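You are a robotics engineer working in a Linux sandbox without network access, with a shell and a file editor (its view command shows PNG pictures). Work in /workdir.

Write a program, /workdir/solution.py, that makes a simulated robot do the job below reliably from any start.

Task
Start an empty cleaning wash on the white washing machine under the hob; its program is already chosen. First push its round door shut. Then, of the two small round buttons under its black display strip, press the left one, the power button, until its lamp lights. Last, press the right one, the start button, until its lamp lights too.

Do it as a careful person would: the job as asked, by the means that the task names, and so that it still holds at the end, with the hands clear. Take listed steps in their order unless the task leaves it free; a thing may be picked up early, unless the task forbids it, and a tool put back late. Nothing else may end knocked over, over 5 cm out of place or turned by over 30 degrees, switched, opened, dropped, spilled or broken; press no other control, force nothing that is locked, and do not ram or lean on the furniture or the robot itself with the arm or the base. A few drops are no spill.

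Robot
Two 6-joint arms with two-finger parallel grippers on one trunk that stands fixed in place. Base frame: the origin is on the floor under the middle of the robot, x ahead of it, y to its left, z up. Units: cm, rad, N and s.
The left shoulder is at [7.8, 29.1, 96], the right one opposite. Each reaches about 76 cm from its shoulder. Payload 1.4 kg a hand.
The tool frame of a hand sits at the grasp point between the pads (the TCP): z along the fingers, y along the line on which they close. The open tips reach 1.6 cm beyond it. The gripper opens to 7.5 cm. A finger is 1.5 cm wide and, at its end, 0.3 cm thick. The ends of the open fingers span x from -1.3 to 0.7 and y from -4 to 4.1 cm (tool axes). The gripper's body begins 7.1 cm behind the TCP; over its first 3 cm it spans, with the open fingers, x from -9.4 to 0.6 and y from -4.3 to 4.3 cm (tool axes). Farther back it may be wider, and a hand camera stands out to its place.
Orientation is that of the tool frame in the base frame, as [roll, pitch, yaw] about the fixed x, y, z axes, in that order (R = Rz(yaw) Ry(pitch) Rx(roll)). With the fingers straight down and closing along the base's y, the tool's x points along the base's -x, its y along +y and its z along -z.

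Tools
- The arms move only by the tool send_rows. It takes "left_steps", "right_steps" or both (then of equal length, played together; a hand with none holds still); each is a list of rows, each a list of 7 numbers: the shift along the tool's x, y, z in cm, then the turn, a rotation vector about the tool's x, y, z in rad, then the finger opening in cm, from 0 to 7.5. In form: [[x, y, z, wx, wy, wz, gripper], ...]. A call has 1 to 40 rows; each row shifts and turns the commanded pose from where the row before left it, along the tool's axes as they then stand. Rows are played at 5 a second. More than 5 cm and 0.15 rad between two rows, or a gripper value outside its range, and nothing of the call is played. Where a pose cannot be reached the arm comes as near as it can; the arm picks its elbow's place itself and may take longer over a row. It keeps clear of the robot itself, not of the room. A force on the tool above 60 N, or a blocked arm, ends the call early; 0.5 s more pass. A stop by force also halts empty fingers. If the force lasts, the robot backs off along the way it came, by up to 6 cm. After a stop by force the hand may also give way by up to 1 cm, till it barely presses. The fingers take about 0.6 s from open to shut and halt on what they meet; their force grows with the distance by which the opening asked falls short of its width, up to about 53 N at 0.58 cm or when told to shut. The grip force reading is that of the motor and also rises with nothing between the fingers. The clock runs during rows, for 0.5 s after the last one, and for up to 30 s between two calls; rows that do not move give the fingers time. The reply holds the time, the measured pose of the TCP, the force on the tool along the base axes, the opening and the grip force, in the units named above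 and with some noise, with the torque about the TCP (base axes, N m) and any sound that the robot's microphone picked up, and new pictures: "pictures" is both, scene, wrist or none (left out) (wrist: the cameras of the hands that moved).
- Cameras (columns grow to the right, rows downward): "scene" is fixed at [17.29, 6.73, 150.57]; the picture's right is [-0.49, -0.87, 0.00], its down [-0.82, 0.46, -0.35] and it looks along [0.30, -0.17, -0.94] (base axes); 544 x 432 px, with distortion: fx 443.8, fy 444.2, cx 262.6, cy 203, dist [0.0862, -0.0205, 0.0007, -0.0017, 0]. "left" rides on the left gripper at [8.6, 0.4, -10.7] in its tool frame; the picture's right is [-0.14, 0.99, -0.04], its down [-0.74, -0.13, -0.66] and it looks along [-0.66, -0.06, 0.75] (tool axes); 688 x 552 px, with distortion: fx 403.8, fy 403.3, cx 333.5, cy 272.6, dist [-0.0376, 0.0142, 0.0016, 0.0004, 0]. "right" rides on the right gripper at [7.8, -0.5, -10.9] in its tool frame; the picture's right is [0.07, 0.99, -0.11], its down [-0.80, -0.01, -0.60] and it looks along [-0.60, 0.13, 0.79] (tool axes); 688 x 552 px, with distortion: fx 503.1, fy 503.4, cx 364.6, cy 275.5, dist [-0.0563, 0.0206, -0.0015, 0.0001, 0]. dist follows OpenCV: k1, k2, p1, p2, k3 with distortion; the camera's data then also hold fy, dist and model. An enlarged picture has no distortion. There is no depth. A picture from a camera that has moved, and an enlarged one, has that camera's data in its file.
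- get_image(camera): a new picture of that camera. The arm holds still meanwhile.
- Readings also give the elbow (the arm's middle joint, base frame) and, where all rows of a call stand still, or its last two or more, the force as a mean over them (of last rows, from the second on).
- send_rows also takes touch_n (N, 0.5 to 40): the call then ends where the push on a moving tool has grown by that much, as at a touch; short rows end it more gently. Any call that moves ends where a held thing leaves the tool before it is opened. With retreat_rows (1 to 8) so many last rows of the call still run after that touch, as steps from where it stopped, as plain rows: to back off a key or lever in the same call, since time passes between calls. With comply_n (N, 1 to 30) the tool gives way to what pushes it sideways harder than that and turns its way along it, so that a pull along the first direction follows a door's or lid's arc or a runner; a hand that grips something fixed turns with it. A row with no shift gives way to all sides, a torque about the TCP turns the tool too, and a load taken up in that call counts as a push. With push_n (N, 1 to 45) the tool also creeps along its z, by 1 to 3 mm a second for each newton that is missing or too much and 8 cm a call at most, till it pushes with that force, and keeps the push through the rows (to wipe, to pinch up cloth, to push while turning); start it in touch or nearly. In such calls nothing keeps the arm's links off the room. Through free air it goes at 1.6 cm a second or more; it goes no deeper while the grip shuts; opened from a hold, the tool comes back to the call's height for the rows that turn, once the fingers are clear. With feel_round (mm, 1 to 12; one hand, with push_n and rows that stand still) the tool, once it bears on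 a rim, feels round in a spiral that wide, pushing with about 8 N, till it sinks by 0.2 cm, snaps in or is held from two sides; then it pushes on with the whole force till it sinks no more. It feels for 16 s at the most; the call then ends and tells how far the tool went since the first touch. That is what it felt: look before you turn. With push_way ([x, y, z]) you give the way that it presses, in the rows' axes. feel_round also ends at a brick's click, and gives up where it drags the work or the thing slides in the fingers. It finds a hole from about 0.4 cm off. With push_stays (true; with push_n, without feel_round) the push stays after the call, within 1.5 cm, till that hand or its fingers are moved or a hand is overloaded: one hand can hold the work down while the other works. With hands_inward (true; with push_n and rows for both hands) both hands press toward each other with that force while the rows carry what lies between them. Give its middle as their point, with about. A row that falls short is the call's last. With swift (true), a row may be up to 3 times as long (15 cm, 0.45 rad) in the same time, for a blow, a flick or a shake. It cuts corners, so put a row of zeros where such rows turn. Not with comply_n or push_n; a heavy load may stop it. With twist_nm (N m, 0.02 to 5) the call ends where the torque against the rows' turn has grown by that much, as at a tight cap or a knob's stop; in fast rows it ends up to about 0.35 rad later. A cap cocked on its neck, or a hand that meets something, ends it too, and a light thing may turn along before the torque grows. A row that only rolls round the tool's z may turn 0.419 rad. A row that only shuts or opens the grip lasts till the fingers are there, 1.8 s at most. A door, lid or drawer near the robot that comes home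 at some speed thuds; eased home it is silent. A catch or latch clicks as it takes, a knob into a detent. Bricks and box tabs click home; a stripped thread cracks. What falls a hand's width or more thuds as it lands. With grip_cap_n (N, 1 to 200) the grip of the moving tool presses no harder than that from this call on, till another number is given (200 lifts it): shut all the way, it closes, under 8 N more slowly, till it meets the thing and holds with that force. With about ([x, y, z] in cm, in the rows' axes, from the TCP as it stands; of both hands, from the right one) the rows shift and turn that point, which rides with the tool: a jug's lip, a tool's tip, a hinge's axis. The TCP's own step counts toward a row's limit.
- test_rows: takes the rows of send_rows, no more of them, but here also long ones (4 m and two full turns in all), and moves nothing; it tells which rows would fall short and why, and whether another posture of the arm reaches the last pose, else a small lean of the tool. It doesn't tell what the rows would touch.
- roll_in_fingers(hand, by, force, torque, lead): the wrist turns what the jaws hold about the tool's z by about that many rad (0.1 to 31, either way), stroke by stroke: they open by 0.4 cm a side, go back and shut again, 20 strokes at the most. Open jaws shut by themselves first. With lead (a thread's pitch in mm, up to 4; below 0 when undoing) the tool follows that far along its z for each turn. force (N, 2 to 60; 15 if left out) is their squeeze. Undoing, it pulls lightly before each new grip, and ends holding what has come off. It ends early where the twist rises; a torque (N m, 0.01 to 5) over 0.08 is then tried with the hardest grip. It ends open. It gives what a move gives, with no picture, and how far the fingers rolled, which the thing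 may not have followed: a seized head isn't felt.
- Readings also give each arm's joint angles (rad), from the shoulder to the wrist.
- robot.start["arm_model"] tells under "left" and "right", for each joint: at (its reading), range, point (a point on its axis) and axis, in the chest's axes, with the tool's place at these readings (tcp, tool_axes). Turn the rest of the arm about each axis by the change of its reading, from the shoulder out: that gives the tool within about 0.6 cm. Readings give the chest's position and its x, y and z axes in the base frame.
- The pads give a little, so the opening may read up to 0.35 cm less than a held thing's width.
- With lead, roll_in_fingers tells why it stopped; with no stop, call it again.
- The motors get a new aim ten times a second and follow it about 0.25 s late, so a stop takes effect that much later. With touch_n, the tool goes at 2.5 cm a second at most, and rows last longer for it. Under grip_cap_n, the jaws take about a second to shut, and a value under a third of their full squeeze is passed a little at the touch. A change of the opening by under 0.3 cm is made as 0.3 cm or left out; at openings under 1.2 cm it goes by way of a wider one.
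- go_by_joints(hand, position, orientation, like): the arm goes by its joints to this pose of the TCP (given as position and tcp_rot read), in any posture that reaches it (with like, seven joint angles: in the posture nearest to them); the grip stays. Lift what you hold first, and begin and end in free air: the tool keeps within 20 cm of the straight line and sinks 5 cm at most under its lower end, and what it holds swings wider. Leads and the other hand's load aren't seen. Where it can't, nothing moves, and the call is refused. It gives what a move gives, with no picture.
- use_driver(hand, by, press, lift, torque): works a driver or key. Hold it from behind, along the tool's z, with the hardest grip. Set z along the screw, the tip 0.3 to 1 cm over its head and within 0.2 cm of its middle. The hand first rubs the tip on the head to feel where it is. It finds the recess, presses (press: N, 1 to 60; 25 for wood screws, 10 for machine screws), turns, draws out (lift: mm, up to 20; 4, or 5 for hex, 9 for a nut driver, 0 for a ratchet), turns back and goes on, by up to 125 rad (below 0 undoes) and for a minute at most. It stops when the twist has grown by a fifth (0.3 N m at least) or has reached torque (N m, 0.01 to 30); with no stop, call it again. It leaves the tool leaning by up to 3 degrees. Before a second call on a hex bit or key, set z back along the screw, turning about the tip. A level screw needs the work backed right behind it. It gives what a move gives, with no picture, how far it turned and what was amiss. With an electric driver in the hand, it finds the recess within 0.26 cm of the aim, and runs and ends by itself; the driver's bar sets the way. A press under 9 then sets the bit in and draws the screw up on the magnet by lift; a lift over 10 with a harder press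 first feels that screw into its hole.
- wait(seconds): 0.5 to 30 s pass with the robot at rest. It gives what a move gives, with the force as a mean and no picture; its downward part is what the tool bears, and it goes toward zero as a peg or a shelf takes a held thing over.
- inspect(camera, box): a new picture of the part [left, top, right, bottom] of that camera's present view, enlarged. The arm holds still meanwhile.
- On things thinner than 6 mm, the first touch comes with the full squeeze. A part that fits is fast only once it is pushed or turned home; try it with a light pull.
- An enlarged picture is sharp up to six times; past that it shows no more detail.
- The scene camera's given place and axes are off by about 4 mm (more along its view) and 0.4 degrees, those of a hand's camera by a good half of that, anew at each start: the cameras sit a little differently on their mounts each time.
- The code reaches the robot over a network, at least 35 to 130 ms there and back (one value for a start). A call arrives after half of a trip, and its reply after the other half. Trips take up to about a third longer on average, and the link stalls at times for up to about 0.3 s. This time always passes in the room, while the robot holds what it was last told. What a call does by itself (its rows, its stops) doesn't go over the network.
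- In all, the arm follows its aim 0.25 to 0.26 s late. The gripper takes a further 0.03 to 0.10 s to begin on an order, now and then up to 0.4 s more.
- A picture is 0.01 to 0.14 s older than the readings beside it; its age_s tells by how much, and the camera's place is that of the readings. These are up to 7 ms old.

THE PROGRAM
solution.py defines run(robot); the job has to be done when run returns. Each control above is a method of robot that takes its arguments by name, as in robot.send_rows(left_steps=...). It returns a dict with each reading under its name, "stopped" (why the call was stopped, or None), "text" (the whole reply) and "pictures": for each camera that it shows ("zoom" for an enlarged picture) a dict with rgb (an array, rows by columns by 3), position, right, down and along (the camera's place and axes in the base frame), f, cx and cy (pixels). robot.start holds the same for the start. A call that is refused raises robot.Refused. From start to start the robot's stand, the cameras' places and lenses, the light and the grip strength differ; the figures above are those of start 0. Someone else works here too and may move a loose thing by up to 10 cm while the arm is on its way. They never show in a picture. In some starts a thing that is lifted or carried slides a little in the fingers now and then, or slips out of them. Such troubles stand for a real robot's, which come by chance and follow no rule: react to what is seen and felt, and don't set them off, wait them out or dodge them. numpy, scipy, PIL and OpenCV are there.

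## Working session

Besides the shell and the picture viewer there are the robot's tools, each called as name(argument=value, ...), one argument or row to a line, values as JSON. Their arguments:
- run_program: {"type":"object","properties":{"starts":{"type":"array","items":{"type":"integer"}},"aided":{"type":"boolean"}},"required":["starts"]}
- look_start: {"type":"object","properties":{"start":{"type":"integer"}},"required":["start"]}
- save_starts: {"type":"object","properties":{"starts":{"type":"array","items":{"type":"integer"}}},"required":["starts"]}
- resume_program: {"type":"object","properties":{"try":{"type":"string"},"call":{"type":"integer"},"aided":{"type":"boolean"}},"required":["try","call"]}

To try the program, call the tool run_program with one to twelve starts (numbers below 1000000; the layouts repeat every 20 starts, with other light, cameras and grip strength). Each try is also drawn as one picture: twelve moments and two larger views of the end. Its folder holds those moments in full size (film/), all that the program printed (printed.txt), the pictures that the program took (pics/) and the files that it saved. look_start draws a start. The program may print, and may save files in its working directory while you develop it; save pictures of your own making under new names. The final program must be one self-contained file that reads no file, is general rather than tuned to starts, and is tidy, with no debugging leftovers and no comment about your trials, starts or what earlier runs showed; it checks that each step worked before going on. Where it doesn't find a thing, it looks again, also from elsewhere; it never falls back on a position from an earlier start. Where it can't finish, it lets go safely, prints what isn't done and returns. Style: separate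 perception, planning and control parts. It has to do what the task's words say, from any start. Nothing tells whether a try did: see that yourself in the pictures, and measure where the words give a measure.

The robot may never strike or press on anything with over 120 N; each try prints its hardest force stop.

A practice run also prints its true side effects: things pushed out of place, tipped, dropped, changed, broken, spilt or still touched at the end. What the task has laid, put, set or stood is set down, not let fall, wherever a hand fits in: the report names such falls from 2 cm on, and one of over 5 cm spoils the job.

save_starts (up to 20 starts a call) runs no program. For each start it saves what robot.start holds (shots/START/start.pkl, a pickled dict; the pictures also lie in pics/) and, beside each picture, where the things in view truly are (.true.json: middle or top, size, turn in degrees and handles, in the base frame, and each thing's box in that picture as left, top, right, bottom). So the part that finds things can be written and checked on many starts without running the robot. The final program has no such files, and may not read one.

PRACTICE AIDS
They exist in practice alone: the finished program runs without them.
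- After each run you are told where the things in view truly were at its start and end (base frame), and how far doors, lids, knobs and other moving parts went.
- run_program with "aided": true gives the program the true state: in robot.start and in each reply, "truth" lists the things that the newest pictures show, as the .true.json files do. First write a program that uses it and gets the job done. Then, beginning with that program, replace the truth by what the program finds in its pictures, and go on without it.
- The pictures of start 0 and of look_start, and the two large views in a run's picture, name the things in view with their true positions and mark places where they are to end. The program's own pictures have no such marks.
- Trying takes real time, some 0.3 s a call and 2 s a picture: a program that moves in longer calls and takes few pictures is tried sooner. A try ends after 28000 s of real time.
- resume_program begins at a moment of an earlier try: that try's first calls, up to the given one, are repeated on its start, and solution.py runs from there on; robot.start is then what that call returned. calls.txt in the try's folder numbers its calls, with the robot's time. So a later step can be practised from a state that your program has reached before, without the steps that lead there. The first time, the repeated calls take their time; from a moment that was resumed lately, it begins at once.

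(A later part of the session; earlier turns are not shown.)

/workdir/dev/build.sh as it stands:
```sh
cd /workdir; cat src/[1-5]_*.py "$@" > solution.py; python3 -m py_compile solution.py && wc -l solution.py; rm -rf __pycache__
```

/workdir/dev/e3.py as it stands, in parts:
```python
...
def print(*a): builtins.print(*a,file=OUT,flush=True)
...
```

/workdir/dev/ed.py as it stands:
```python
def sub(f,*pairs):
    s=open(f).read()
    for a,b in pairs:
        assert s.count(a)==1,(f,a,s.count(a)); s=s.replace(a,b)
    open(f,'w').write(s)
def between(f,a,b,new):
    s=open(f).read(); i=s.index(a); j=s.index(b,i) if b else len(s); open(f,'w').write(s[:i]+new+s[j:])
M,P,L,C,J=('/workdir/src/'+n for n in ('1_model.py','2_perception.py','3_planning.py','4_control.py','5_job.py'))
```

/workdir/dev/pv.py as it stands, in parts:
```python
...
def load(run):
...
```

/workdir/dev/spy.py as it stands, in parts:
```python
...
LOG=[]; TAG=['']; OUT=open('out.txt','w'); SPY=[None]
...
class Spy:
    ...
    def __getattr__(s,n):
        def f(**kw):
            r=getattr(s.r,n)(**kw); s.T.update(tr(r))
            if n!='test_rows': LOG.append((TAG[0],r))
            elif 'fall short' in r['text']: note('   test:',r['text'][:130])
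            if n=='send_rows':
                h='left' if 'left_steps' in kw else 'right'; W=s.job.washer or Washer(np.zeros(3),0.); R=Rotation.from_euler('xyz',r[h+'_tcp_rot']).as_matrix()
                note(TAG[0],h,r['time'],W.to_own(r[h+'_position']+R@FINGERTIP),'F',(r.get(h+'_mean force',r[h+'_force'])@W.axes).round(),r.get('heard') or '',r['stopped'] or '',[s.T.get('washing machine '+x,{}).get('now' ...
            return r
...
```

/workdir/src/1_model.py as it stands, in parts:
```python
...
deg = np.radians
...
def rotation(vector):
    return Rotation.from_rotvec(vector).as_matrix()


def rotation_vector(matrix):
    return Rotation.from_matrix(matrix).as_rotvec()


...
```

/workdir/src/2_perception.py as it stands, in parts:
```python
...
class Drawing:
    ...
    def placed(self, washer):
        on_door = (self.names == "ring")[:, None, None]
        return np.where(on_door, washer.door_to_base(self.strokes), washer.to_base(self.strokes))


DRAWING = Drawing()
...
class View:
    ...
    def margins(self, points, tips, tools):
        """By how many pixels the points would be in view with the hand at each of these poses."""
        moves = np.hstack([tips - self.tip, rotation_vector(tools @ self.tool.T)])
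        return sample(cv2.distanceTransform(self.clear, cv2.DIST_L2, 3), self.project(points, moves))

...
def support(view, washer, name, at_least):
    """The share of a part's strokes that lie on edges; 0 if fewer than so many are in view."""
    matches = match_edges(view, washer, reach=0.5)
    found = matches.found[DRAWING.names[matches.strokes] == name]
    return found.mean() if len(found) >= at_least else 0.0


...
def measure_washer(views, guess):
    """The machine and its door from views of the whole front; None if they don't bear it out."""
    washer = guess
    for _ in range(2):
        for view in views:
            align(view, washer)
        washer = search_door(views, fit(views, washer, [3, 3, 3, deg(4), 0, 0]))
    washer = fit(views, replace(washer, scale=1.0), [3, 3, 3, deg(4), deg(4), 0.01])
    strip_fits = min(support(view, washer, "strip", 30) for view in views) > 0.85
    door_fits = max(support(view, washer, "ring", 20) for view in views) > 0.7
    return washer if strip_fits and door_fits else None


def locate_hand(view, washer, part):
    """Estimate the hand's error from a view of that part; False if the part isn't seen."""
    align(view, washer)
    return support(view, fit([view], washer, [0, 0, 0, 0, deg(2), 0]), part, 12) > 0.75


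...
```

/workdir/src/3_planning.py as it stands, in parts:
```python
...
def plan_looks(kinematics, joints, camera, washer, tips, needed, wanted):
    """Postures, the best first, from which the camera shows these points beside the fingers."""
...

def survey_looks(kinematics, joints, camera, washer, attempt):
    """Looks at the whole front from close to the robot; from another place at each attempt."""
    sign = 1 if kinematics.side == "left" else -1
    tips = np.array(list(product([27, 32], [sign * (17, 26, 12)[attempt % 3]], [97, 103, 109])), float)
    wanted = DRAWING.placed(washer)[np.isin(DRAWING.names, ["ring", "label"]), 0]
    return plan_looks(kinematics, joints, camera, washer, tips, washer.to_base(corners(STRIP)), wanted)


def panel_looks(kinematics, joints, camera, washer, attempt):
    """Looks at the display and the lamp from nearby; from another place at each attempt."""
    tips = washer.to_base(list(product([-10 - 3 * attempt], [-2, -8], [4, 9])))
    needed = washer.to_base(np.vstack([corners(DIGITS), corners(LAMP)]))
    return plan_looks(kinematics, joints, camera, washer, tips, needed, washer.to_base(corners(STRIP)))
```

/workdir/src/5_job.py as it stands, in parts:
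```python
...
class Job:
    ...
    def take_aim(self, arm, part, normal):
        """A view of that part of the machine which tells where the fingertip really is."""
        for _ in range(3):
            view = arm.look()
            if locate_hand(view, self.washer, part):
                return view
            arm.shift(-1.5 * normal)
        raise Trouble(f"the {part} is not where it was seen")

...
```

View /workdir/runs/013_start22/film.png

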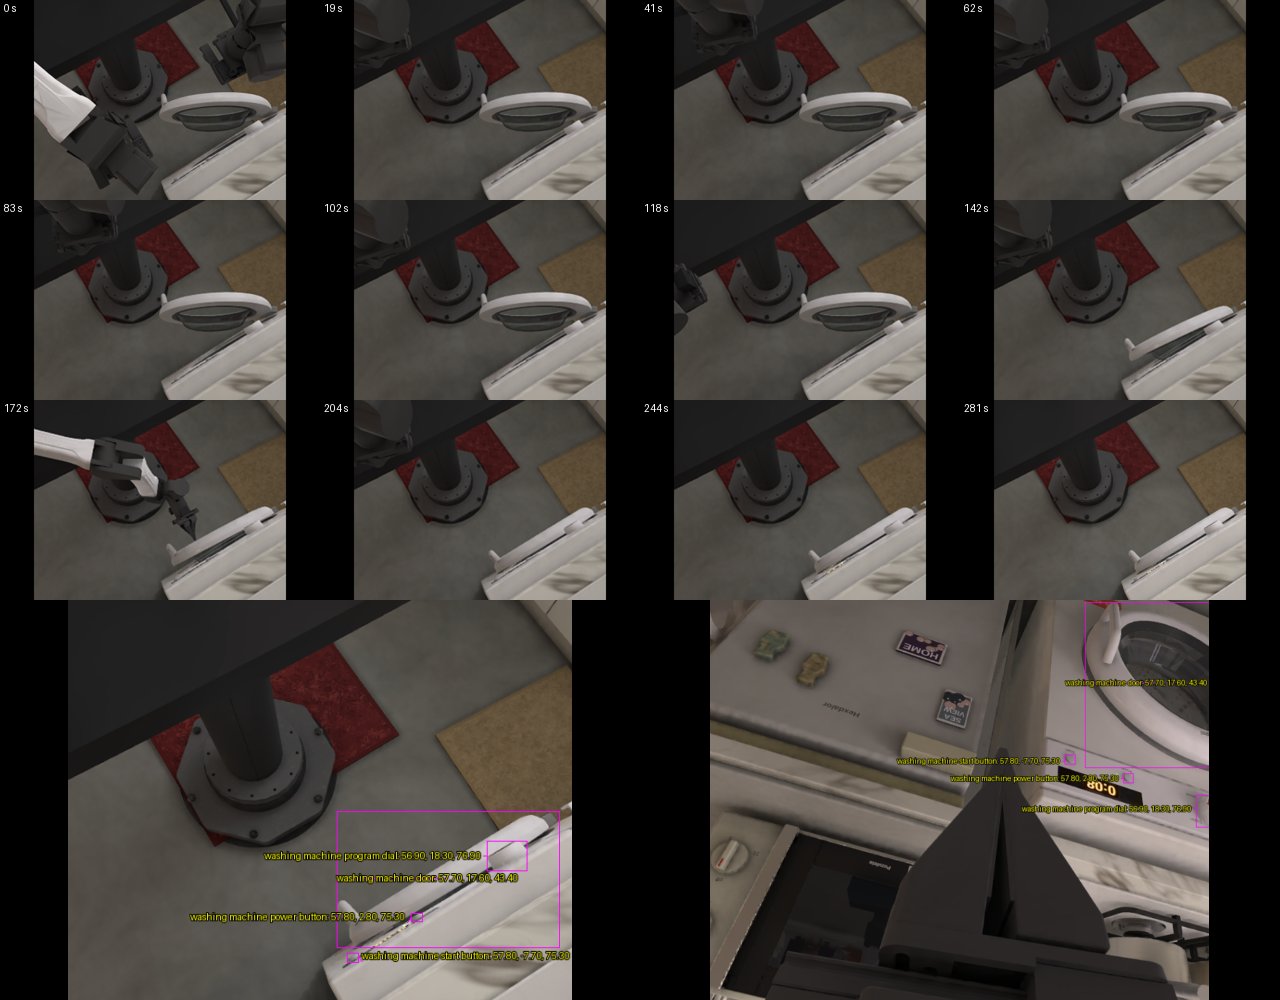

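```bash
cd /workdir && cat dev/sheet.py dev/t5.py dev/pv.py dev/t4.py; python3 dev/sheet.py runs/013_start22 0 8
```

```text
import pickle,cv2,numpy as np,sys
def pics(run):
    L=pickle.load(open(f'{run}/log.pkl','rb')); return [(t,c,p,r) for t,r in L for c,p in (r.get('pictures') or {}).items()]
def sheet(ims,name,cols=4,w=480):
    h=int(w*0.8); o=[]
    for t,im in ims:
        im=cv2.resize(np.ascontiguousarray(im),(w,h),interpolation=cv2.INTER_AREA); cv2.putText(im,str(t),(5,20),0,0.6,(0,255,255),2); o.append(im)
    while len(o)%cols: o.append(o[0]*0)
    cv2.imwrite(name,np.vstack([np.hstack(o[i:i+cols]) for i in range(0,len(o),cols)]))
if __name__=='__main__':
    P=pics(sys.argv[1]); a=int(sys.argv[2]) if len(sys.argv)>2 else 0; b=int(sys.argv[3]) if len(sys.argv)>3 else 99
    sheet([(f'{i} {t} {c}',p['rgb'][::-1,::-1,::-1] if c!='scene' else p['rgb'][:,:,::-1]) for i,(t,c,p,r) in enumerate(P)][a:b],'/workdir/dev/s.png')
from pv import *
for lay in map(int,sys.argv[1:]):
  T=true_washer(truth(lay)); o=[]
  for i,c in product(range(40),('left','right')):
    st=pickle.load(open(f'shots/{i}/start.pkl','rb')); s='left'
    k=Kinematics(st,s); cam=View(st['pictures'][c],*hand(st,c)); q0=k.inverse(*[x[None] for x in rest_pose(s)])[0][0]; r=[];n=[]
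    for att in range(3):
        q=survey_looks(k,q0,cam,replace(T,door=deg(25)),att)[0]; tip,tool=k.forward(q[None])[:2]
        n.append((cam.margins(DRAWING.placed(T)[DRAWING.names=='ring',0],tip,tool)>0).sum())
        r.append('x%.0f z%.0f az%.0f dip%.0f m%.0f ring%d'%(tip[0,0],tip[0,2],np.degrees(bearing(tool[0,:,1]))-90,np.degrees(np.arctan2(-tool[0,2,2],-tool[0,2,0])),cam.margins(T.to_base(corners(STRIP)),tip,tool).min(),n[-1]))
    o.append(n)
    if n[0]<42: print(lay,i,c,'f%.0f'%cam.lens[0,0],r)
  print(np.percentile(o,[0,10,50],axis=0))
import sys,pickle,time,glob; sys.path.insert(0,'/workdir/dev')
from truth import truth
from sheet import sheet
exec(''.join(open('/workdir/src/'+f).read() for f in ('1_model.py','2_perception.py','3_planning.py')))
np.set_printoptions(precision=2,suppress=True,linewidth=200)
def true_washer(T):
    P=np.array(T['washing machine power button']['centre']);piv=np.array(T['washing machine door']['pivot']);S=np.array(T['washing machine start button']['centre'])
    yaw=bearing(piv-S)-np.arctan2(49.1,-1.05)
    return Washer(P+rotation([0,0,yaw])[:,0]*0.25,yaw,deg(T['washing machine door']['now']))
def hand(x,c):
    if c=='scene': return None
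    R=Rotation.from_euler('xyz',x[c+'_tcp_rot']).as_matrix(); return np.array(x[c+'_position'])+R@FINGERTIP,R
def load(run):
    L=pickle.load(open(f'{run}/log.pkl','rb')); out=[]; W=None
    for t,x in L:
        if 'left_position' in x: last=x
        T={q['name']:q for q in x.get('truth',[])}
        if W is None and T:
            try: W=true_washer(T)
            except KeyError: W=true_washer(truth(int(run.split('start')[1])))
        if 'washing machine door' in T: W=replace(W,door=deg(T['washing machine door']['now']))
        for c,p in x.get('pictures',{}).items(): out.append((t,c,p,hand(last,c),W))
    return out
def draw(v,W,reach=0.5,k=2):
    im=cv2.resize(np.clip(v.rgb[:,:,::-1]*(0.6+0.6*v.clear[...,None]),0,255).astype(np.uint8),None,fx=k,fy=k)
    if W is not None:
        m=match_edges(v,W,reach); px=v.project(DRAWING.placed(W)[m.strokes,0])
        for p,q,f in zip(px,m.pixels,m.found):
            cv2.circle(im,tuple(np.int32((p+.5)*k)),3,(0,255,0) if f else (0,0,255),-1)
    return im[::-1,::-1] if v.spread is not SCENE_ERROR else im
def werr(W,T): return 'd',T.to_own(W.origin),'yaw %.1f door %.1f/%.1f sc %.3f'%(np.degrees(W.yaw-T.yaw),np.degrees(W.door),np.degrees(T.door),W.scale)
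def verr(v): return np.r_[v.error[:3],np.degrees(v.error[3:])]
from pv import *
ims=[]
for run in sys.argv[1:]:
    D=[d for d in load(run) if d[1]!='scene']; g=None
    for i,(t,c,p,h,T) in enumerate(D):
        if t in('search','find_machine'):
            g=find_washer(View(p,*h)); print(run,'find',*(werr(g,T) if g else ())); g=g and replace(g,door=deg(20))
    S=[d for d in D if d[0]=='survey']
    for a,b in zip(S[::2],S[1::2]):
        V=[View(d[2],*d[3]) for d in (a,b)]; t0=time.time(); W=measure_washer(V,g)
        print('   survey %.1fs'%(time.time()-t0),*(werr(W,a[4]) if W else ()),*[verr(v) for v in V],[round(float(support(v,W,n,1)),2) for v in V for n in ('strip','ring') if W]); g=W or g
    for t,c,p,h,T in D:
        if t.startswith(('latch','power','start_')):
            v=View(p,*h); part='ring' if t.startswith('latch') else 'strip'; W=replace(g,door=T.door); ok=locate_hand(v,W,part)
            print('  ',t,ok,verr(v),W.to_own(v.tip+v.error[:3]),round(support(v,W,part,1),2))
```

```bash
cd /workdir && grep -v "^_touch" runs/013_start4/out.txt | cut -c1-200
```

```text
find_machine right 1.9 [ 30.02 -25.99 104.48] F [-1.  1. -4.]   [30.0, -0.0, -0.0]
find_machine left 4.3 [ 30.05  26.12 104.57] F [-2. -1. -4.]   [30.0, -0.0, -0.0]
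find_machine left 8.3 [33.17 16.3  96.82] F [2. 1. 2.]   [30.0, -0.0, -0.0]
* find_washer [ 55.85 -14.24  77.52] yaw -37.3 door 0.00 scale 1.000
survey left 13.0 [ 31.88  16.99 103.05] F [-3.  2. -4.]   [30.0, -0.0, -0.0]
survey right 17.4 [ 27.03 -17.01  97.22] F [ 1. -1.  2.]   [30.0, -0.0, -0.0]
* measure_washer [ 55.37 -13.91  76.03] yaw -37.3 door 29.96 scale 0.996 (array([-0.25,  0.56, -0.4 ,  4.49,  3.79, -1.99]), [1.0, 1.0]) (array([ 0.25, -0.56,  0.4 ,  0.27, -1.98, -0.66]), [1.0, 0.0])
* survey True
swing_door right 23.9 [-12.99 -24.88  28.65] F [-1. -0. -3.]   [30.0, -0.0, -0.0]
swing_door left 31.2 [-28.39   9.06 -20.16] F [2. 0. 1.]   [30.0, -0.0, -0.0]
* locate_hand swing_door True [ 0.68  0.15 -1.26  1.28  3.57  0.23] 1.0
swing_door left 37.5 [ -7.81  -0.95 -18.36] F [-3.  1.  5.]   [3.8, -0.0, -0.0]
swing_door left 39.0 [-14.46  -0.44 -19.94] F [ 2. -0. -5.]   [3.8, -0.0, -0.0]
survey left 46.9 [-37.13  10.55  27.24] F [ 3. -0.  2.]   [3.8, -0.0, -0.0]
survey right 51.3 [-20.68 -19.88  27.01] F [-1. -4. -3.]   [3.8, -0.0, -0.0]
* measure_washer [ 55.39 -13.99  76.14] yaw -37.4 door 3.76 scale 0.996 (array([-0.3 ,  0.5 , -0.51,  4.69,  3.7 , -2.24]), [1.0, 1.0]) (array([ 0.3 , -0.5 ,  0.51,  0.21, -2.03, -0.84]), [1.0, 0.0])
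* survey True
latch_door left 57.2 [-44.49  16.51  28.91] F [3. 1. 2.]   [3.8, -0.0, -0.0]
latch_door right 65.4 [-12.83  -0.68 -21.34] F [ 0. -2.  4.]   [3.8, -0.0, -0.0]
* locate_hand latch_door True [-0.04 -0.66  1.    1.4  -2.11 -0.17] 1.0
latch_door right 67.7 [-10.    -0.72 -22.42] F [-1. -2.  4.]   [3.8, -0.0, -0.0]
latch_door right 69.2 [ -7.59  -0.8  -22.54] F [-2. -2.  4.]   [3.8, -0.0, -0.0]
_bear_down right 77.0 [ -6.32  -1.05 -22.66] F [-7. -0.  1.]   [2.3, -0.0, -0.0]
_bear_down right 78.7 [ -6.11  -1.14 -22.67] F [-10.  -1.   5.]   [2.2, -0.0, -0.0]
_bear_down right 80.3 [ -5.9   -1.23 -22.69] F [-15.  -1.   5.]   [2.0, -0.0, -0.0]
_bear_down right 82.0 [ -5.66  -1.33 -22.69] F [-18.   1.   3.]   [1.8, -0.0, -0.0]
_bear_down right 83.7 [ -5.46  -1.42 -22.71] F [-22.   1.   3.]   [1.7, -0.0, -0.0]
_bear_down right 85.1 [ -4.46  -1.58 -22.72] F [-21.   4.   1.] click  [0.2, -0.0, -0.0]
latch_door right 89.5 [-12.85  -1.47 -22.32] F [ 2.  0. -3.]   [-0.0, -0.0, -0.0]
survey right 96.6 [-16.71 -16.37  20.75] F [-0.  2. -1.]   [-0.0, -0.0, -0.0]
survey left 100.7 [-37.87  10.43  26.97] F [-3.  1. -2.]   [-0.0, -0.0, -0.0]
* measure_washer [ 55.39 -14.05  76.08] yaw -37.3 door -0.08 scale 0.997 (array([ 0.26, -0.42,  0.43, -0.03, -2.01, -0.34]), [1.0, 0.0]) (array([-0.26,  0.42, -0.43,  4.71,  3.84, -1.87]), [1.0, 1.0])
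* survey True
* door_is_shut True
press_button_power right 106.9 [-13.05 -24.67  28.85] F [-1.  1. -1.]   [-0.0, -0.0, -0.0]
press_button_power left 112.9 [-6.06  0.19  1.23] F [0. 1. 3.]   [-0.0, -0.0, -0.0]
* locate_hand press_button_power True [ 1.45  0.01 -2.84  5.86  2.03  2.3 ] 1.0
press_button_power left 114.8 [-6.06 -0.98  0.98] F [-2.  0. -3.]   [-0.0, -0.0, -0.0]
press_button_power left 116.8 [-3.7  -0.94  3.41] F [-2. -0. -2.]   [-0.0, -0.0, -0.0]
* locate_hand press_button_power True [ 1.22  0.39 -3.07  6.86  2.06  1.11] 1.0
press_button_power left 118.5 [-1.84 -1.18  5.32] F [-4. -0.  2.]   [-0.0, -0.0, -0.0]
_bear_down left 125.2 [-0.98 -0.99  4.98] F [-11.   0.   3.]   [-0.0, 0.04, -0.0]
_bear_down left 126.7 [-0.99 -0.94  5.01] F [-13.  -0.   3.]   [-0.0, 0.03, -0.0]
_bear_down left 128.2 [-1.   -0.88  5.02] F [-15.  -0.   4.]   [-0.0, 0.03, -0.0]
press_button_power left 132.6 [-6.12 -0.12  1.2 ] F [ 0. -1.  3.]   [-0.0, -0.0, -0.0]
power_is_on left 136.6 [-10.06  -2.02   3.25] F [ 4. -1. -4.]   [-0.0, -0.0, -0.0]
* locate_hand power_is_on True [ 1.37  0.31 -2.9   6.79  2.61  0.82] 1.0
power_is_on left 141.0 [-13.12  -1.86   3.26] F [ 3.  0. -4.]   [-0.0, -0.0, -0.0]
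* locate_hand power_is_on True [ 1.43  0.51 -2.76  7.08  2.84  1.25] 1.0
power_is_on left 148.6 [-44.44  16.67  28.73] F [-0. -1. -3.]   [-0.0, -0.0, -0.0]
power_is_on right 152.8 [-9.78 -7.97  9.35] F [ 0. -1.  2.]   [-0.0, -0.0, -0.0]
* locate_hand power_is_on True [ 0.01 -0.8   0.84  0.9  -1.45 -0.43] 1.0
* power_is_on False
press_button_power right 157.5 [-6.29  0.08  0.6 ] F [ 0. -1.  4.]   [-0.0, -0.0, -0.0]
* locate_hand press_button_power True [-0.55 -0.84  0.86  1.74 -1.61  0.58] 1.0
press_button_power right 159.7 [-4.37  0.96 -0.51] F [-1. -1.  2.]   [-0.0, -0.0, -0.0]
press_button_power right 161.0 [-2.77  1.03 -0.65] F [-1. -2.  3.]   [-0.0, -0.0, -0.0]
* locate_hand press_button_power True [-0.58 -0.6   0.89  1.65 -1.91  0.53] 1.0
press_button_power right 162.7 [-1.59  0.87 -0.65] F [-1. -2.  2.]   [-0.0, -0.0, -0.0]
_bear_down right 171.3 [-0.18  0.75 -0.52] F [-7.  1.  2.] click  [-0.0, 0.1, -0.0]
press_button_power right 176.4 [-6.33 -0.29 -0.44] F [ 1.  2. -4.]   [-0.0, -0.0, -0.0]
power_is_on right 180.4 [-9.73 -7.99  8.63] F [ 1.  2. -4.]   [-0.0, -0.0, -0.0]
* locate_hand power_is_on True [-0.39 -0.9   0.79  1.14 -2.65  0.65] 1.0
* power_is_on True
press_button_start right 187.1 [-12.97 -24.95  28.7 ] F [-1.  1. -3.]   [-0.0, -0.0, -0.0]
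press_button_start left 194.6 [ -6.28 -10.34   0.95] F [-1.  1.  3.]   [-0.0, -0.0, -0.0]
* locate_hand press_button_start True [ 1.94  0.45 -2.88  8.1   2.37  2.06] 1.0
press_button_start left 196.7 [ -5.71 -11.79   1.55] F [-0. -0. -4.]   [-0.0, -0.0, -0.0]
press_button_start left 198.5 [ -4.09 -12.23   3.2 ] F [-1.  1. -3.]   [-0.0, -0.0, -0.0]
* locate_hand press_button_start True [ 1.85  0.43 -3.09  8.32  2.25  1.88] 1.0
press_button_start left 200.2 [ -2.55 -12.21   4.71] F [-3.  0.  1.]   [-0.0, -0.0, -0.0]
press_button_start left 209.2 [ -6.22 -10.73   1.11] F [ 1. -1.  3.]   [0.0, -0.0, -0.0]
wash_is_running left 213.2 [-10.1   -1.99   3.52] F [ 2. -1. -4.]   [0.0, -0.0, -0.0]
* locate_hand wash_is_running True [ 1.29  0.29 -2.78  7.16  2.98  0.96] 1.0
wash_is_running left 217.5 [-13.18  -1.77   3.27] F [ 3.  1. -4.]   [0.0, -0.0, -0.0]
* locate_hand wash_is_running True [ 1.45  0.54 -2.7   7.18  2.9   1.12] 1.0
wash_is_running left 225.2 [-44.46  16.52  28.79] F [ 2.  0. -1.]   [0.0, -0.0, -0.0]
wash_is_running right 229.4 [-9.89 -7.82  9.19] F [ 0. -1.  2.]   [0.0, -0.0, -0.0]
* locate_hand wash_is_running True [ 0.07 -0.83  0.82  0.91 -1.46 -0.44] 1.0
* wash_is_running True
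 right 237.0 [-12.86 -24.72  28.57] F [-1.  1. -2.]   [0.0, -0.0, -0.0]
```

```bash
cd /workdir && python3 - <<'E'
import pickle,numpy as np
L=pickle.load(open('runs/013_start4/log.pkl','rb'))
for t,r in L:
    if 112<r.get('time',0)<126: print(t,r['text'][:900],'\n')
print(L[0][1]['arm_model']['left']['range'])
E
sed -n '/^press_button_power left 112/,/^power_is_on/p' runs/013_start4/out.txt;  sed -n '/^press_button_start left 194/,/^wash/p' runs/013_start4/out.txt
```

```text
press_button_power time: 112.9
left_position: [49.37, -9.24, 77.08]
left_tcp_rot: [-3.103, 1.403, 2.533]
left_force: [0.7, 0.4, 2.0]
left_mean force: [0.63, 0.22, 2.53]
left_ft_torque: [0.01, 0.02, -0.03]
left_width: 0.0
left_gripper_force: 41.9
left_joint angles: [0.766, 1.08, 0.0, 1.881, -1.22, 1.688, 0.026]
left_elbow: [24.21, 12.5, 108.51]
right_position: [29.19, -25.92, 106.22]
right_tcp_rot: [-3.142, 0.311, -2.955]
right_force: [0.1, 0.8, -1.2]
right_mean force: [0.24, 0.68, -1.03]
right_ft_torque: [0.06, -0.02, 0.06]
right_width: 0.0
right_gripper_force: 39.5
right_joint angles: [0.173, -0.202, 0.0, 1.667, 1.368, 1.567, -0.012]
right_elbow: [2.72, -30.61, 121.89]
left joints allow a turn about the tool's z of: [2.094, -1.92]
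chest position: [-0.01, -0.0, 95.98]
chest axes: [[1.0, 0.0, 0.0], [0.0, 1.0, 0.0], [0.0, 0.0, 1.0]] 

press_button_power time: 114.8
left_position: [48.66, -10.16, 76.88]
left_tcp_rot: [3.14, 1.375, 2.489]
left_force: [-1.1, 1.1, -3.2]
left_ft_torque: [-0.06, 0.0, -0.06]
left_width: 0.0
left_gripper_force: 41.8
left_joint angles: [0.792, 1.072, 0.0, 1.868, -1.171, 1.709, 0.026]
left_elbow: [23.73, 12.11, 108.61]
right_position: [29.19, -25.92, 106.22]
right_tcp_rot: [-3.142, 0.311, -2.955]
right_force: [0.0, 0.6, -1.2]
right_ft_torque: [0.05, -0.04, 0.06]
right_width: 0.0
right_gripper_force: 39.5
right_joint angles: [0.173, -0.202, 0.0, 1.667, 1.368, 1.567, -0.012]
right_elbow: [2.72, -30.61, 121.89]
left joints allow a turn about the tool's z of: [2.094, -1.92]
chest position: [-0.01, -0.0, 95.98]
chest axes: [[1.0, 0.0, 0.0], [0.0, 1.0, 0.0], [0.0, 0.0, 1.0]] 

press_button_power time: 116.8
left_position: [50.56, -11.55, 79.29]
left_tcp_rot: [-3.14, 1.381, 2.494]
left_force: [-1.4, 0.9, -2.4]
left_ft_torque: [-0.07, -0.03, -0.03]
left_width: 0.0
left_gripper_force: 41.4
left_joint angles: [0.785, 1.037, 0.0, 1.778, -1.052, 1.703, 0.026]
left_elbow: [23.5, 12.51, 109.4]
right_position: [29.19, -25.92, 106.22]
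right_tcp_rot: [-3.142, 0.311, -2.955]
right_force: [-0.6, 1.0, -0.9]
right_ft_torque: [0.04, -0.03, 0.06]
right_width: 0.0
right_gripper_force: 39.6
right_joint angles: [0.173, -0.202, 0.0, 1.667, 1.368, 1.567, -0.012]
right_elbow: [2.72, -30.61, 121.89]
left joints allow a turn about the tool's z of: [2.094, -1.92]
chest position: [-0.01, -0.0, 95.98]
chest axes: [[1.0, 0.0, 0.0], [0.0, 1.0, 0.0], [0.0, 0.0, 1.0]] 

press_button_power time: 118.5
left_position: [51.9, -12.87, 81.14]
left_tcp_rot: [-3.11, 1.414, 2.522]
left_force: [-3.5, 2.4, 2.1]
left_ft_torque: [-0.08, -0.06, -0.03]
left_width: 0.0
left_gripper_force: 41.2
left_joint angles: [0.784, 1.037, 0.0, 1.702, -1.009, 1.703, 0.026]
left_elbow: [23.5, 12.51, 109.4]
right_position: [29.19, -25.92, 106.22]
right_tcp_rot: [-3.142, 0.311, -2.955]
right_force: [0.6, 0.7, -1.0]
right_ft_torque: [0.04, -0.01, 0.07]
right_width: 0.0
right_gripper_force: 39.3
right_joint angles: [0.173, -0.202, 0.0, 1.667, 1.368, 1.567, -0.012]
right_elbow: [2.72, -30.61, 121.89]
left joints allow a turn about the tool's z of: [2.094, -1.92]
chest position: [-0.01, -0.0, 95.98]
chest axes: [[1.0, 0.0, 0.0], [0.0, 1.0, 0.0], [0.0, 0.0, 1.0]] 

_touch time: 119.4
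left_position: [52.1, -12.98, 80.9]
left_tcp_rot: [-3.114, 1.41, 2.52]
left_force: [-3.7, 3.4, 2.9]
left_ft_torque: [-0.1, -0.03, 0.01]
left_width: 0.0
left_gripper_force: 41.6
left_joint angles: [0.784, 1.047, 0.0, 1.684, -1.0, 1.702, 0.026]
left_elbow: [23.61, 12.5, 109.2]
right_position: [29.19, -25.92, 106.22]
right_tcp_rot: [-3.142, 0.311, -2.955]
right_force: [0.3, 0.1, -0.9]
right_ft_torque: [0.02, -0.06, 0.05]
right_width: 0.0
right_gripper_force: 39.9
right_joint angles: [0.173, -0.202, 0.0, 1.667, 1.368, 1.567, -0.012]
right_elbow: [2.72, -30.61, 121.89]
left joints allow a turn about the tool's z of: [2.094, -1.92]
chest position: [-0.01, -0.0, 95.98]
chest axes: [[1.0, 0.0, 0.0], [0.0, 1.0, 0.0], [0.0, 0.0, 1.0]] 

_touch time: 120.4
left_position: [52.3, -13.07, 80.75]
left_tcp_rot: [-3.114, 1.41, 2.52]
left_force: [-3.8, 2.4, 2.5]
left_ft_torque: [-0.06, -0.06, 0.04]
left_width: 0.0
left_gripper_force: 41.3
left_joint angles: [0.782, 1.058, 0.0, 1.67, -0.995, 1.702, 0.026]
left_elbow: [23.69, 12.41, 109.01]
right_position: [29.19, -25.92, 106.22]
right_tcp_rot: [-3.142, 0.311, -2.955]
right_force: [-0.6, 1.1, -1.2]
right_ft_torque: [0.02, -0.02, 0.09]
right_width: 0.0
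right_gripper_force: 40.5
right_joint angles: [0.173, -0.202, 0.0, 1.667, 1.368, 1.567, -0.012]
right_elbow: [2.72, -30.61, 121.89]
left joints allow a turn about the tool's z of: [2.094, -1.92]
chest position: [-0.01, -0.0, 95.98]
chest axes: [[1.0, 0.0, 0.0], [0.0, 1.0, 0.0], [0.0, 0.0, 1.0]] 

_touch time: 121.4
left_position: [52.53, -13.23, 80.69]
left_tcp_rot: [-3.113, 1.412, 2.522]
left_force: [-4.4, 4.3, 2.8]
left_ft_torque: [0.04, 0.06, -0.02]
left_width: 0.0
left_gripper_force: 41.6
left_joint angles: [0.782, 1.066, 0.0, 1.656, -0.99, 1.702, 0.026]
left_elbow: [23.8, 12.29, 108.77]
right_position: [29.19, -25.92, 106.22]
right_tcp_rot: [-3.142, 0.311, -2.955]
right_force: [0.8, 0.2, 0.0]
right_ft_torque: [0.05, -0.05, 0.06]
right_width: 0.0
right_gripper_force: 39.8
right_joint angles: [0.173, -0.202, 0.0, 1.667, 1.368, 1.567, -0.012]
right_elbow: [2.72, -30.61, 121.89]
left joints allow a turn about the tool's z of: [2.094, -1.92]
chest position: [-0.01, -0.0, 95.98]
chest axes: [[1.0, 0.0, 0.0], [0.0, 1.0, 0.0], [0.0, 0.0, 1.0]] 

_touch time: 122.4
left_position: [52.58, -13.26, 80.66]
left_tcp_rot: [-3.117, 1.408, 2.518]
left_force: [-12.8, 10.4, 6.4]
left_ft_torque: [-0.02, 0.08, -0.02]
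left_width: 0.0
left_gripper_force: 41.3
left_joint angles: [0.78, 1.066, 0.0, 1.651, -0.983, 1.702, 0.026]
left_elbow: [23.79, 12.3, 108.69]
right_position: [29.19, -25.92, 106.22]
right_tcp_rot: [-3.142, 0.311, -2.955]
right_force: [-0.1, 1.9, -0.5]
right_ft_torque: [0.02, -0.07, 0.06]
right_width: 0.0
right_gripper_force: 39.9
right_joint angles: [0.173, -0.202, 0.0, 1.667, 1.368, 1.567, -0.012]
right_elbow: [2.72, -30.61, 121.89]
left joints allow a turn about the tool's z of: [2.094, -1.92]
chest position: [-0.04, 0.02, 95.98]
chest axes: [[1.0, 0.0, 0.0003], [0.0, 1.0, -0.0002], [-0.0003, 0.0002, 1.0]] 

_touch time: 123.4
left_position: [52.59, -13.27, 80.63]
left_tcp_rot: [-3.124, 1.405, 2.515]
left_force: [-16.7, 14.9, 10.3]
left_ft_torque: [0.05, 0.11, -0.04]
left_width: 0.0
left_gripper_force: 42.0
left_joint angles: [0.782, 1.066, 0.0, 1.648, -0.977, 1.707, 0.026]
left_elbow: [23.79, 12.3, 108.69]
right_position: [29.19, -25.92, 106.22]
right_tcp_rot: [-3.142, 0.311, -2.955]
right_force: [-0.6, 0.7, -0.5]
right_ft_torque: [0.06, -0.05, 0.06]
right_width: 0.0
right_gripper_force: 40.4
right_joint angles: [0.173, -0.202, 0.0, 1.667, 1.368, 1.567, -0.012]
right_elbow: [2.72, -30.61, 121.89]
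left joints allow a turn about the tool's z of: [2.094, -1.92]
chest position: [-0.06, 0.03, 95.98]
chest axes: [[1.0, 0.0, 0.0005], [0.0, 1.0, -0.0003], [-0.0005, 0.0003, 1.0]] 

_bear_down time: 125.2
left_position: [52.68, -13.26, 80.81]
left_tcp_rot: [-3.14, 1.409, 2.506]
left_force: [-8.5, 6.8, 3.3]
left_mean force: [-8.81, 6.79, 2.61]
left_ft_torque: [0.11, 0.11, 0.02]
left_width: 0.0
left_gripper_force: 41.4
left_joint angles: [0.784, 1.065, 0.0, 1.648, -0.976, 1.716, 0.024]
left_elbow: [23.82, 12.29, 108.79]
right_position: [29.19, -25.92, 106.22]
right_tcp_rot: [-3.142, 0.311, -2.955]
right_force: [0.3, 0.6, -2.1]
right_mean force: [-0.06, 0.93, -0.63]
right_ft_torque: [0.03, -0.05, 0.06]
right_width: 0.0
right_gripper_force: 39.6
right_joint angles: [0.173, -0.202, 0.0, 1.667, 1.368, 1.567, -0.012]
right_elbow: [2.72, -30.61, 121.89]
left joints allow a turn about the tool's z of: [2.094, -1.92]
chest position: [-0.04, 0.02, 95.98]
chest axes: [[1.0, 0.0, 0.0004], [0.0, 1.0, -0.0003], [-0.0004, 0.0003, 1.0]] 

[[-2.58309, 3.01942], [-1.53589, 2.05949], [0.0, 0.0], [0.03491, 3.05433], [-1.53589, 1.53589], [0.03491, 3.10669], [-2.05949, 2.05949]]
press_button_power left 112.9 [-6.06  0.19  1.23] F [0. 1. 3.]   [-0.0, -0.0, -0.0]
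* locate_hand press_button_power True [ 1.45  0.01 -2.84  5.86  2.03  2.3 ] 1.0
press_button_power left 114.8 [-6.06 -0.98  0.98] F [-2.  0. -3.]   [-0.0, -0.0, -0.0]
press_button_power left 116.8 [-3.7  -0.94  3.41] F [-2. -0. -2.]   [-0.0, -0.0, -0.0]
* locate_hand press_button_power True [ 1.22  0.39 -3.07  6.86  2.06  1.11] 1.0
press_button_power left 118.5 [-1.84 -1.18  5.32] F [-4. -0.  2.]   [-0.0, -0.0, -0.0]
_touch left 119.4 [-1.61 -1.14  5.07] F [-5.  0.  3.]   [-0.0, -0.0, -0.0]
_touch left 120.4 [-1.4  -1.09  4.92] F [-4. -0.  2.]   [-0.0, -0.0, -0.0]
_touch left 121.4 [-1.12 -1.08  4.87] F [-6.  1.  3.]   [-0.0, -0.0, -0.0]
_touch left 122.4 [-1.06 -1.07  4.83] F [-16.   1.   6.]   [-0.0, 0.04, -0.0]
_touch left 123.4 [-1.04 -1.07  4.8 ] F [-22.   2.  10.]   [-0.0, 0.04, -0.0]
_bear_down left 125.2 [-0.98 -0.99  4.98] F [-11.   0.   3.]   [-0.0, 0.04, -0.0]
_bear_down left 126.7 [-0.99 -0.94  5.01] F [-13.  -0.   3.]   [-0.0, 0.03, -0.0]
_bear_down left 128.2 [-1.   -0.88  5.02] F [-15.  -0.   4.]   [-0.0, 0.03, -0.0]
press_button_power left 132.6 [-6.12 -0.12  1.2 ] F [ 0. -1.  3.]   [-0.0, -0.0, -0.0]
power_is_on left 136.6 [-10.06  -2.02   3.25] F [ 4. -1. -4.]   [-0.0, -0.0, -0.0]
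press_button_start left 194.6 [ -6.28 -10.34   0.95] F [-1.  1.  3.]   [-0.0, -0.0, -0.0]
* locate_hand press_button_start True [ 1.94  0.45 -2.88  8.1   2.37  2.06] 1.0
press_button_start left 196.7 [ -5.71 -11.79   1.55] F [-0. -0. -4.]   [-0.0, -0.0, -0.0]
press_button_start left 198.5 [ -4.09 -12.23   3.2 ] F [-1.  1. -3.]   [-0.0, -0.0, -0.0]
* locate_hand press_button_start True [ 1.85  0.43 -3.09  8.32  2.25  1.88] 1.0
press_button_start left 200.2 [ -2.55 -12.21   4.71] F [-3.  0.  1.]   [-0.0, -0.0, -0.0]
_touch left 201.2 [ -2.28 -12.11   4.98] F [-4.  1.  2.]   [-0.0, -0.0, -0.0]
_touch left 202.2 [ -1.92 -12.1    5.06] F [-5.  1.  2.]   [-0.0, -0.0, -0.0]
_touch left 203.1 [ -1.63 -12.02   4.85] F [-5.  1.  2.]   [-0.0, -0.0, -0.0]
_touch left 204.1 [ -1.5  -12.02   4.78] F [-9.  2.  5.]   [-0.0, -0.0, 0.03]
_touch left 205.1 [ -1.4  -12.04   4.76] F [-11.   2.   7.] click  [0.0, -0.0, 0.14]
press_button_start left 209.2 [ -6.22 -10.73   1.11] F [ 1. -1.  3.]   [0.0, -0.0, -0.0]
wash_is_running left 213.2 [-10.1   -1.99   3.52] F [ 2. -1. -4.]   [0.0, -0.0, -0.0]
```

View /workdir/dev/s.png

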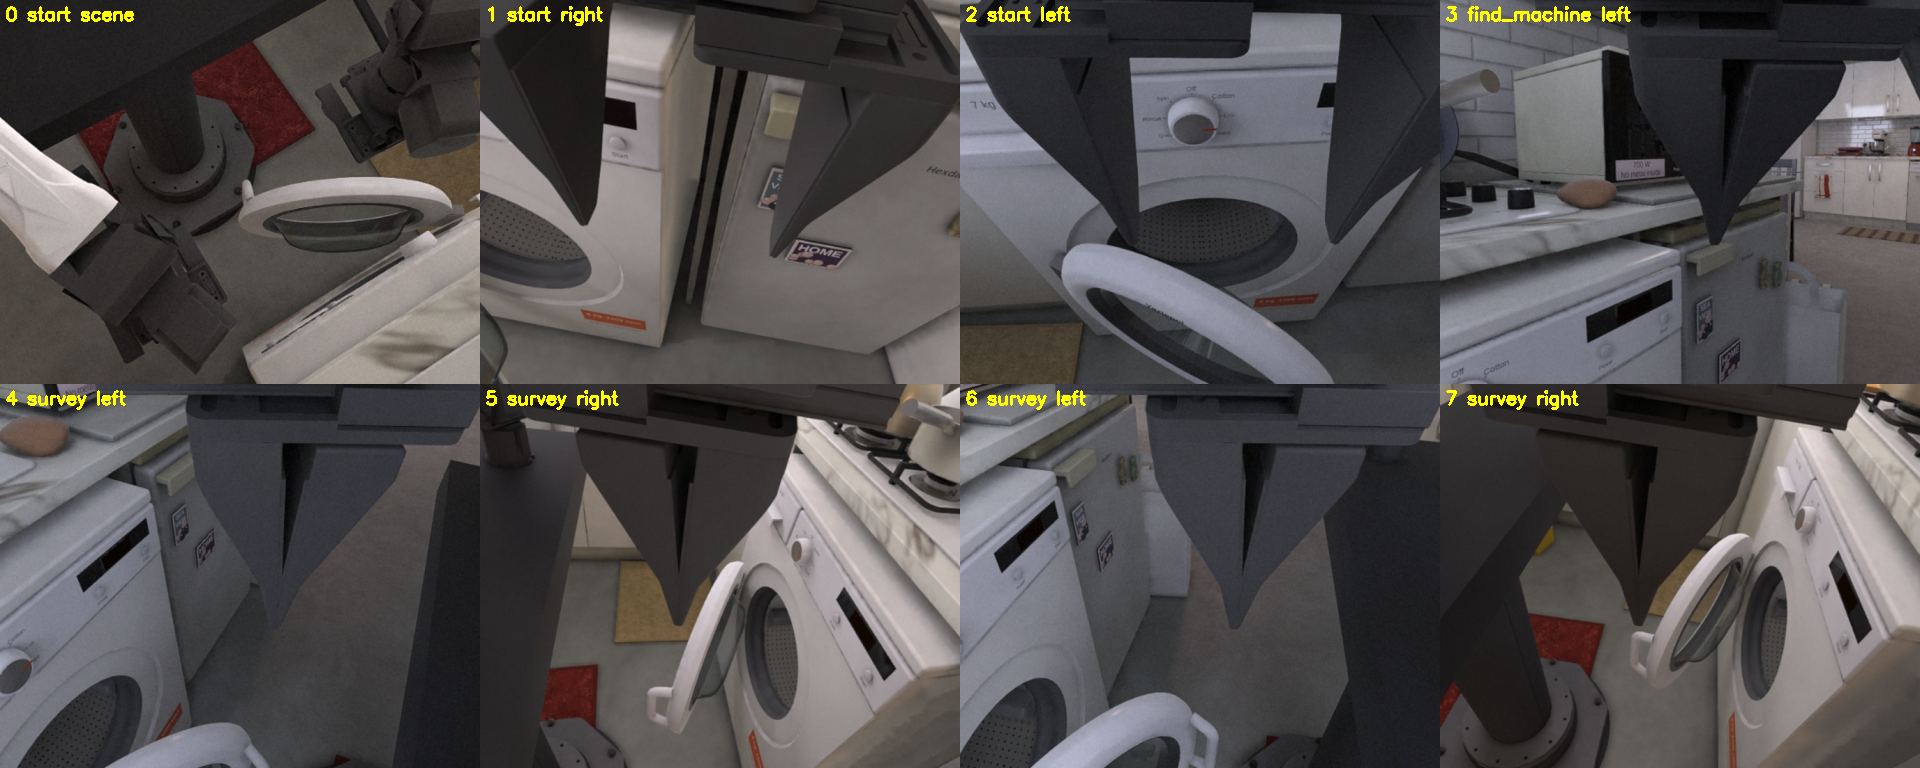

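```bash
cd /workdir && head -c 1500 runs/013_start4/calls.txt; ls runs/013_start4 | head; python3 - <<'E'
from sys import path; path.insert(0,'dev')
from ed import *
sub('dev/spy.py',("            if n!='test_rows': LOG.append((TAG[0],r))","            if n!='test_rows': LOG.append((TAG[0],dict(r,kw=kw)))"))
E
```

```text
1 1.9 s send_rows
2 4.3 s send_rows
3 4.5 s test_rows
4 8.3 s send_rows
5 8.3 s get_image
6 8.8 s test_rows
7 13.0 s send_rows
8 13.1 s get_image
9 13.4 s test_rows
10 17.4 s send_rows
11 17.4 s get_image
12 20.1 s test_rows
13 23.9 s send_rows
14 24.0 s test_rows
15 31.2 s send_rows
16 31.3 s get_image
17 37.5 s send_rows
18 39.0 s send_rows
19 39.3 s test_rows
20 46.9 s send_rows
21 47.0 s get_image
22 47.3 s test_rows
23 51.3 s send_rows
24 51.3 s get_image
25 53.4 s test_rows
26 57.2 s send_rows
27 57.4 s test_rows
28 65.4 s send_rows
29 65.4 s get_image
30 67.7 s send_rows
31 69.2 s send_rows
32 70.2 s send_rows
33 71.2 s send_rows
34 72.2 s send_rows
35 73.2 s send_rows
36 74.2 s send_rows
37 75.2 s send_rows
38 75.2 s test_rows
39 77.0 s send_rows
40 77.1 s test_rows
41 78.7 s send_rows
42 78.7 s test_rows
43 80.3 s send_rows
44 80.4 s test_rows
45 82.0 s send_rows
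46 82.1 s test_rows
47 83.7 s send_rows
48 83.8 s test_rows
49 85.1 s send_rows
50 89.5 s send_rows
51 89.8 s test_rows
52 96.6 s send_rows
53 96.7 s get_image
54 97.0 s test_rows
55 100.7 s send_rows
56 100.8 s get_image
57 102.7 s test_rows
58 106.9 s send_rows
59 107.1 s test_rows
60 112.9 s send_rows
61 113.0 s get_image
62 114.8 s send_rows
63 116.8 s send_rows
64 116.8 s get_image
65 118.5 s send_rows
66 119.4 s send_rows
67 120.4 s send_rows
68 121.4 s send_rows
69 122.4 s send_rows
70 123.4 s send_rows
71 123.4 s test_rows
72 125.2 s send_rows
73 125.3 s test_rows
74 126.7 s send_rows
75 126.8 s testcalls.txt
film
film.png
log.pkl
out.txt
pics
printed.txt
solution.py
```

```bash
cd /workdir && python3 - <<'E'
from sys import path; path.insert(0,'dev')
from ed import *
between(L,'def survey_looks','def panel_looks','''def survey_looks(kinematics, joints, camera, washer, attempt):
    """Looks at the whole front from close to the robot; from another place at each attempt.

    After the first attempt the left hand, which is on the hinge's side, puts the door first.
    """
    sign = 1 if kinematics.side == "left" else -1
    tips = np.array(list(product([27, 32], [sign * (17, 26, 12)[attempt]], [97, 103, 109])), float)
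    points = DRAWING.placed(washer)[:, 0]
    strip, ring, label = (points[DRAWING.names == name] for name in ("strip", "ring", "label"))
    needed, wanted = strip[::4], np.vstack([ring, label])
    if attempt and kinematics.side == "left":
        needed, wanted = ring[:len(ring) // 2], points[::2]
    return plan_looks(kinematics, joints, camera, washer, tips, needed, wanted)


''')
sub(P,('''    strip_fits = min(support(view, washer, "strip", 30) for view in views) > 0.85
    door_fits = max(support(view, washer, "ring", 20) for view in views) > 0.7
    return washer if strip_fits and door_fits else None
''','''    fits = np.array([[support(view, washer, "strip", 30) > 0.85,
                      support(view, washer, "ring", 20) > 0.7] for view in views])
    return washer if fits.any(0).all() and fits.any(1).all() else None
'''),
('''        moves = np.hstack([tips - self.tip, rotation_vector(tools @ self.tool.T)])
''','''        turns = rotation_vector(rotation(self.error[3:]) @ tools @ self.tool.T)
        moves = np.hstack([tips + self.error[:3] - self.tip, turns])
'''))
sub(J,('''            if locate_hand(view, self.washer, part):
                return view
''','''            if locate_hand(view, self.washer, part):
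                arm.camera = view
                return view
'''))
sub('dev/pv.py',(" if v.spread is not SCENE_ERROR else im",""))
sub('dev/t5.py',("door=deg(25)","door=deg(20)"),("if n[0]<42","if n[0]<25"))
E
cd dev && cd .. && PYTHONDONTWRITEBYTECODE=1 python3 dev/t5.py 2; sh dev/build.sh dev/spy.py
```

```text
2 22 left f520 ['x27 z103 az-62 dip80 m41 ring0', 'x32 z97 az-13 dip85 m0 ring44', 'x32 z97 az-6 dip90 m0 ring53']
[[ 0.  39.  44. ]
 [35.  44.  52. ]
 [50.5 53.  61. ]]
1068 solution.py
```

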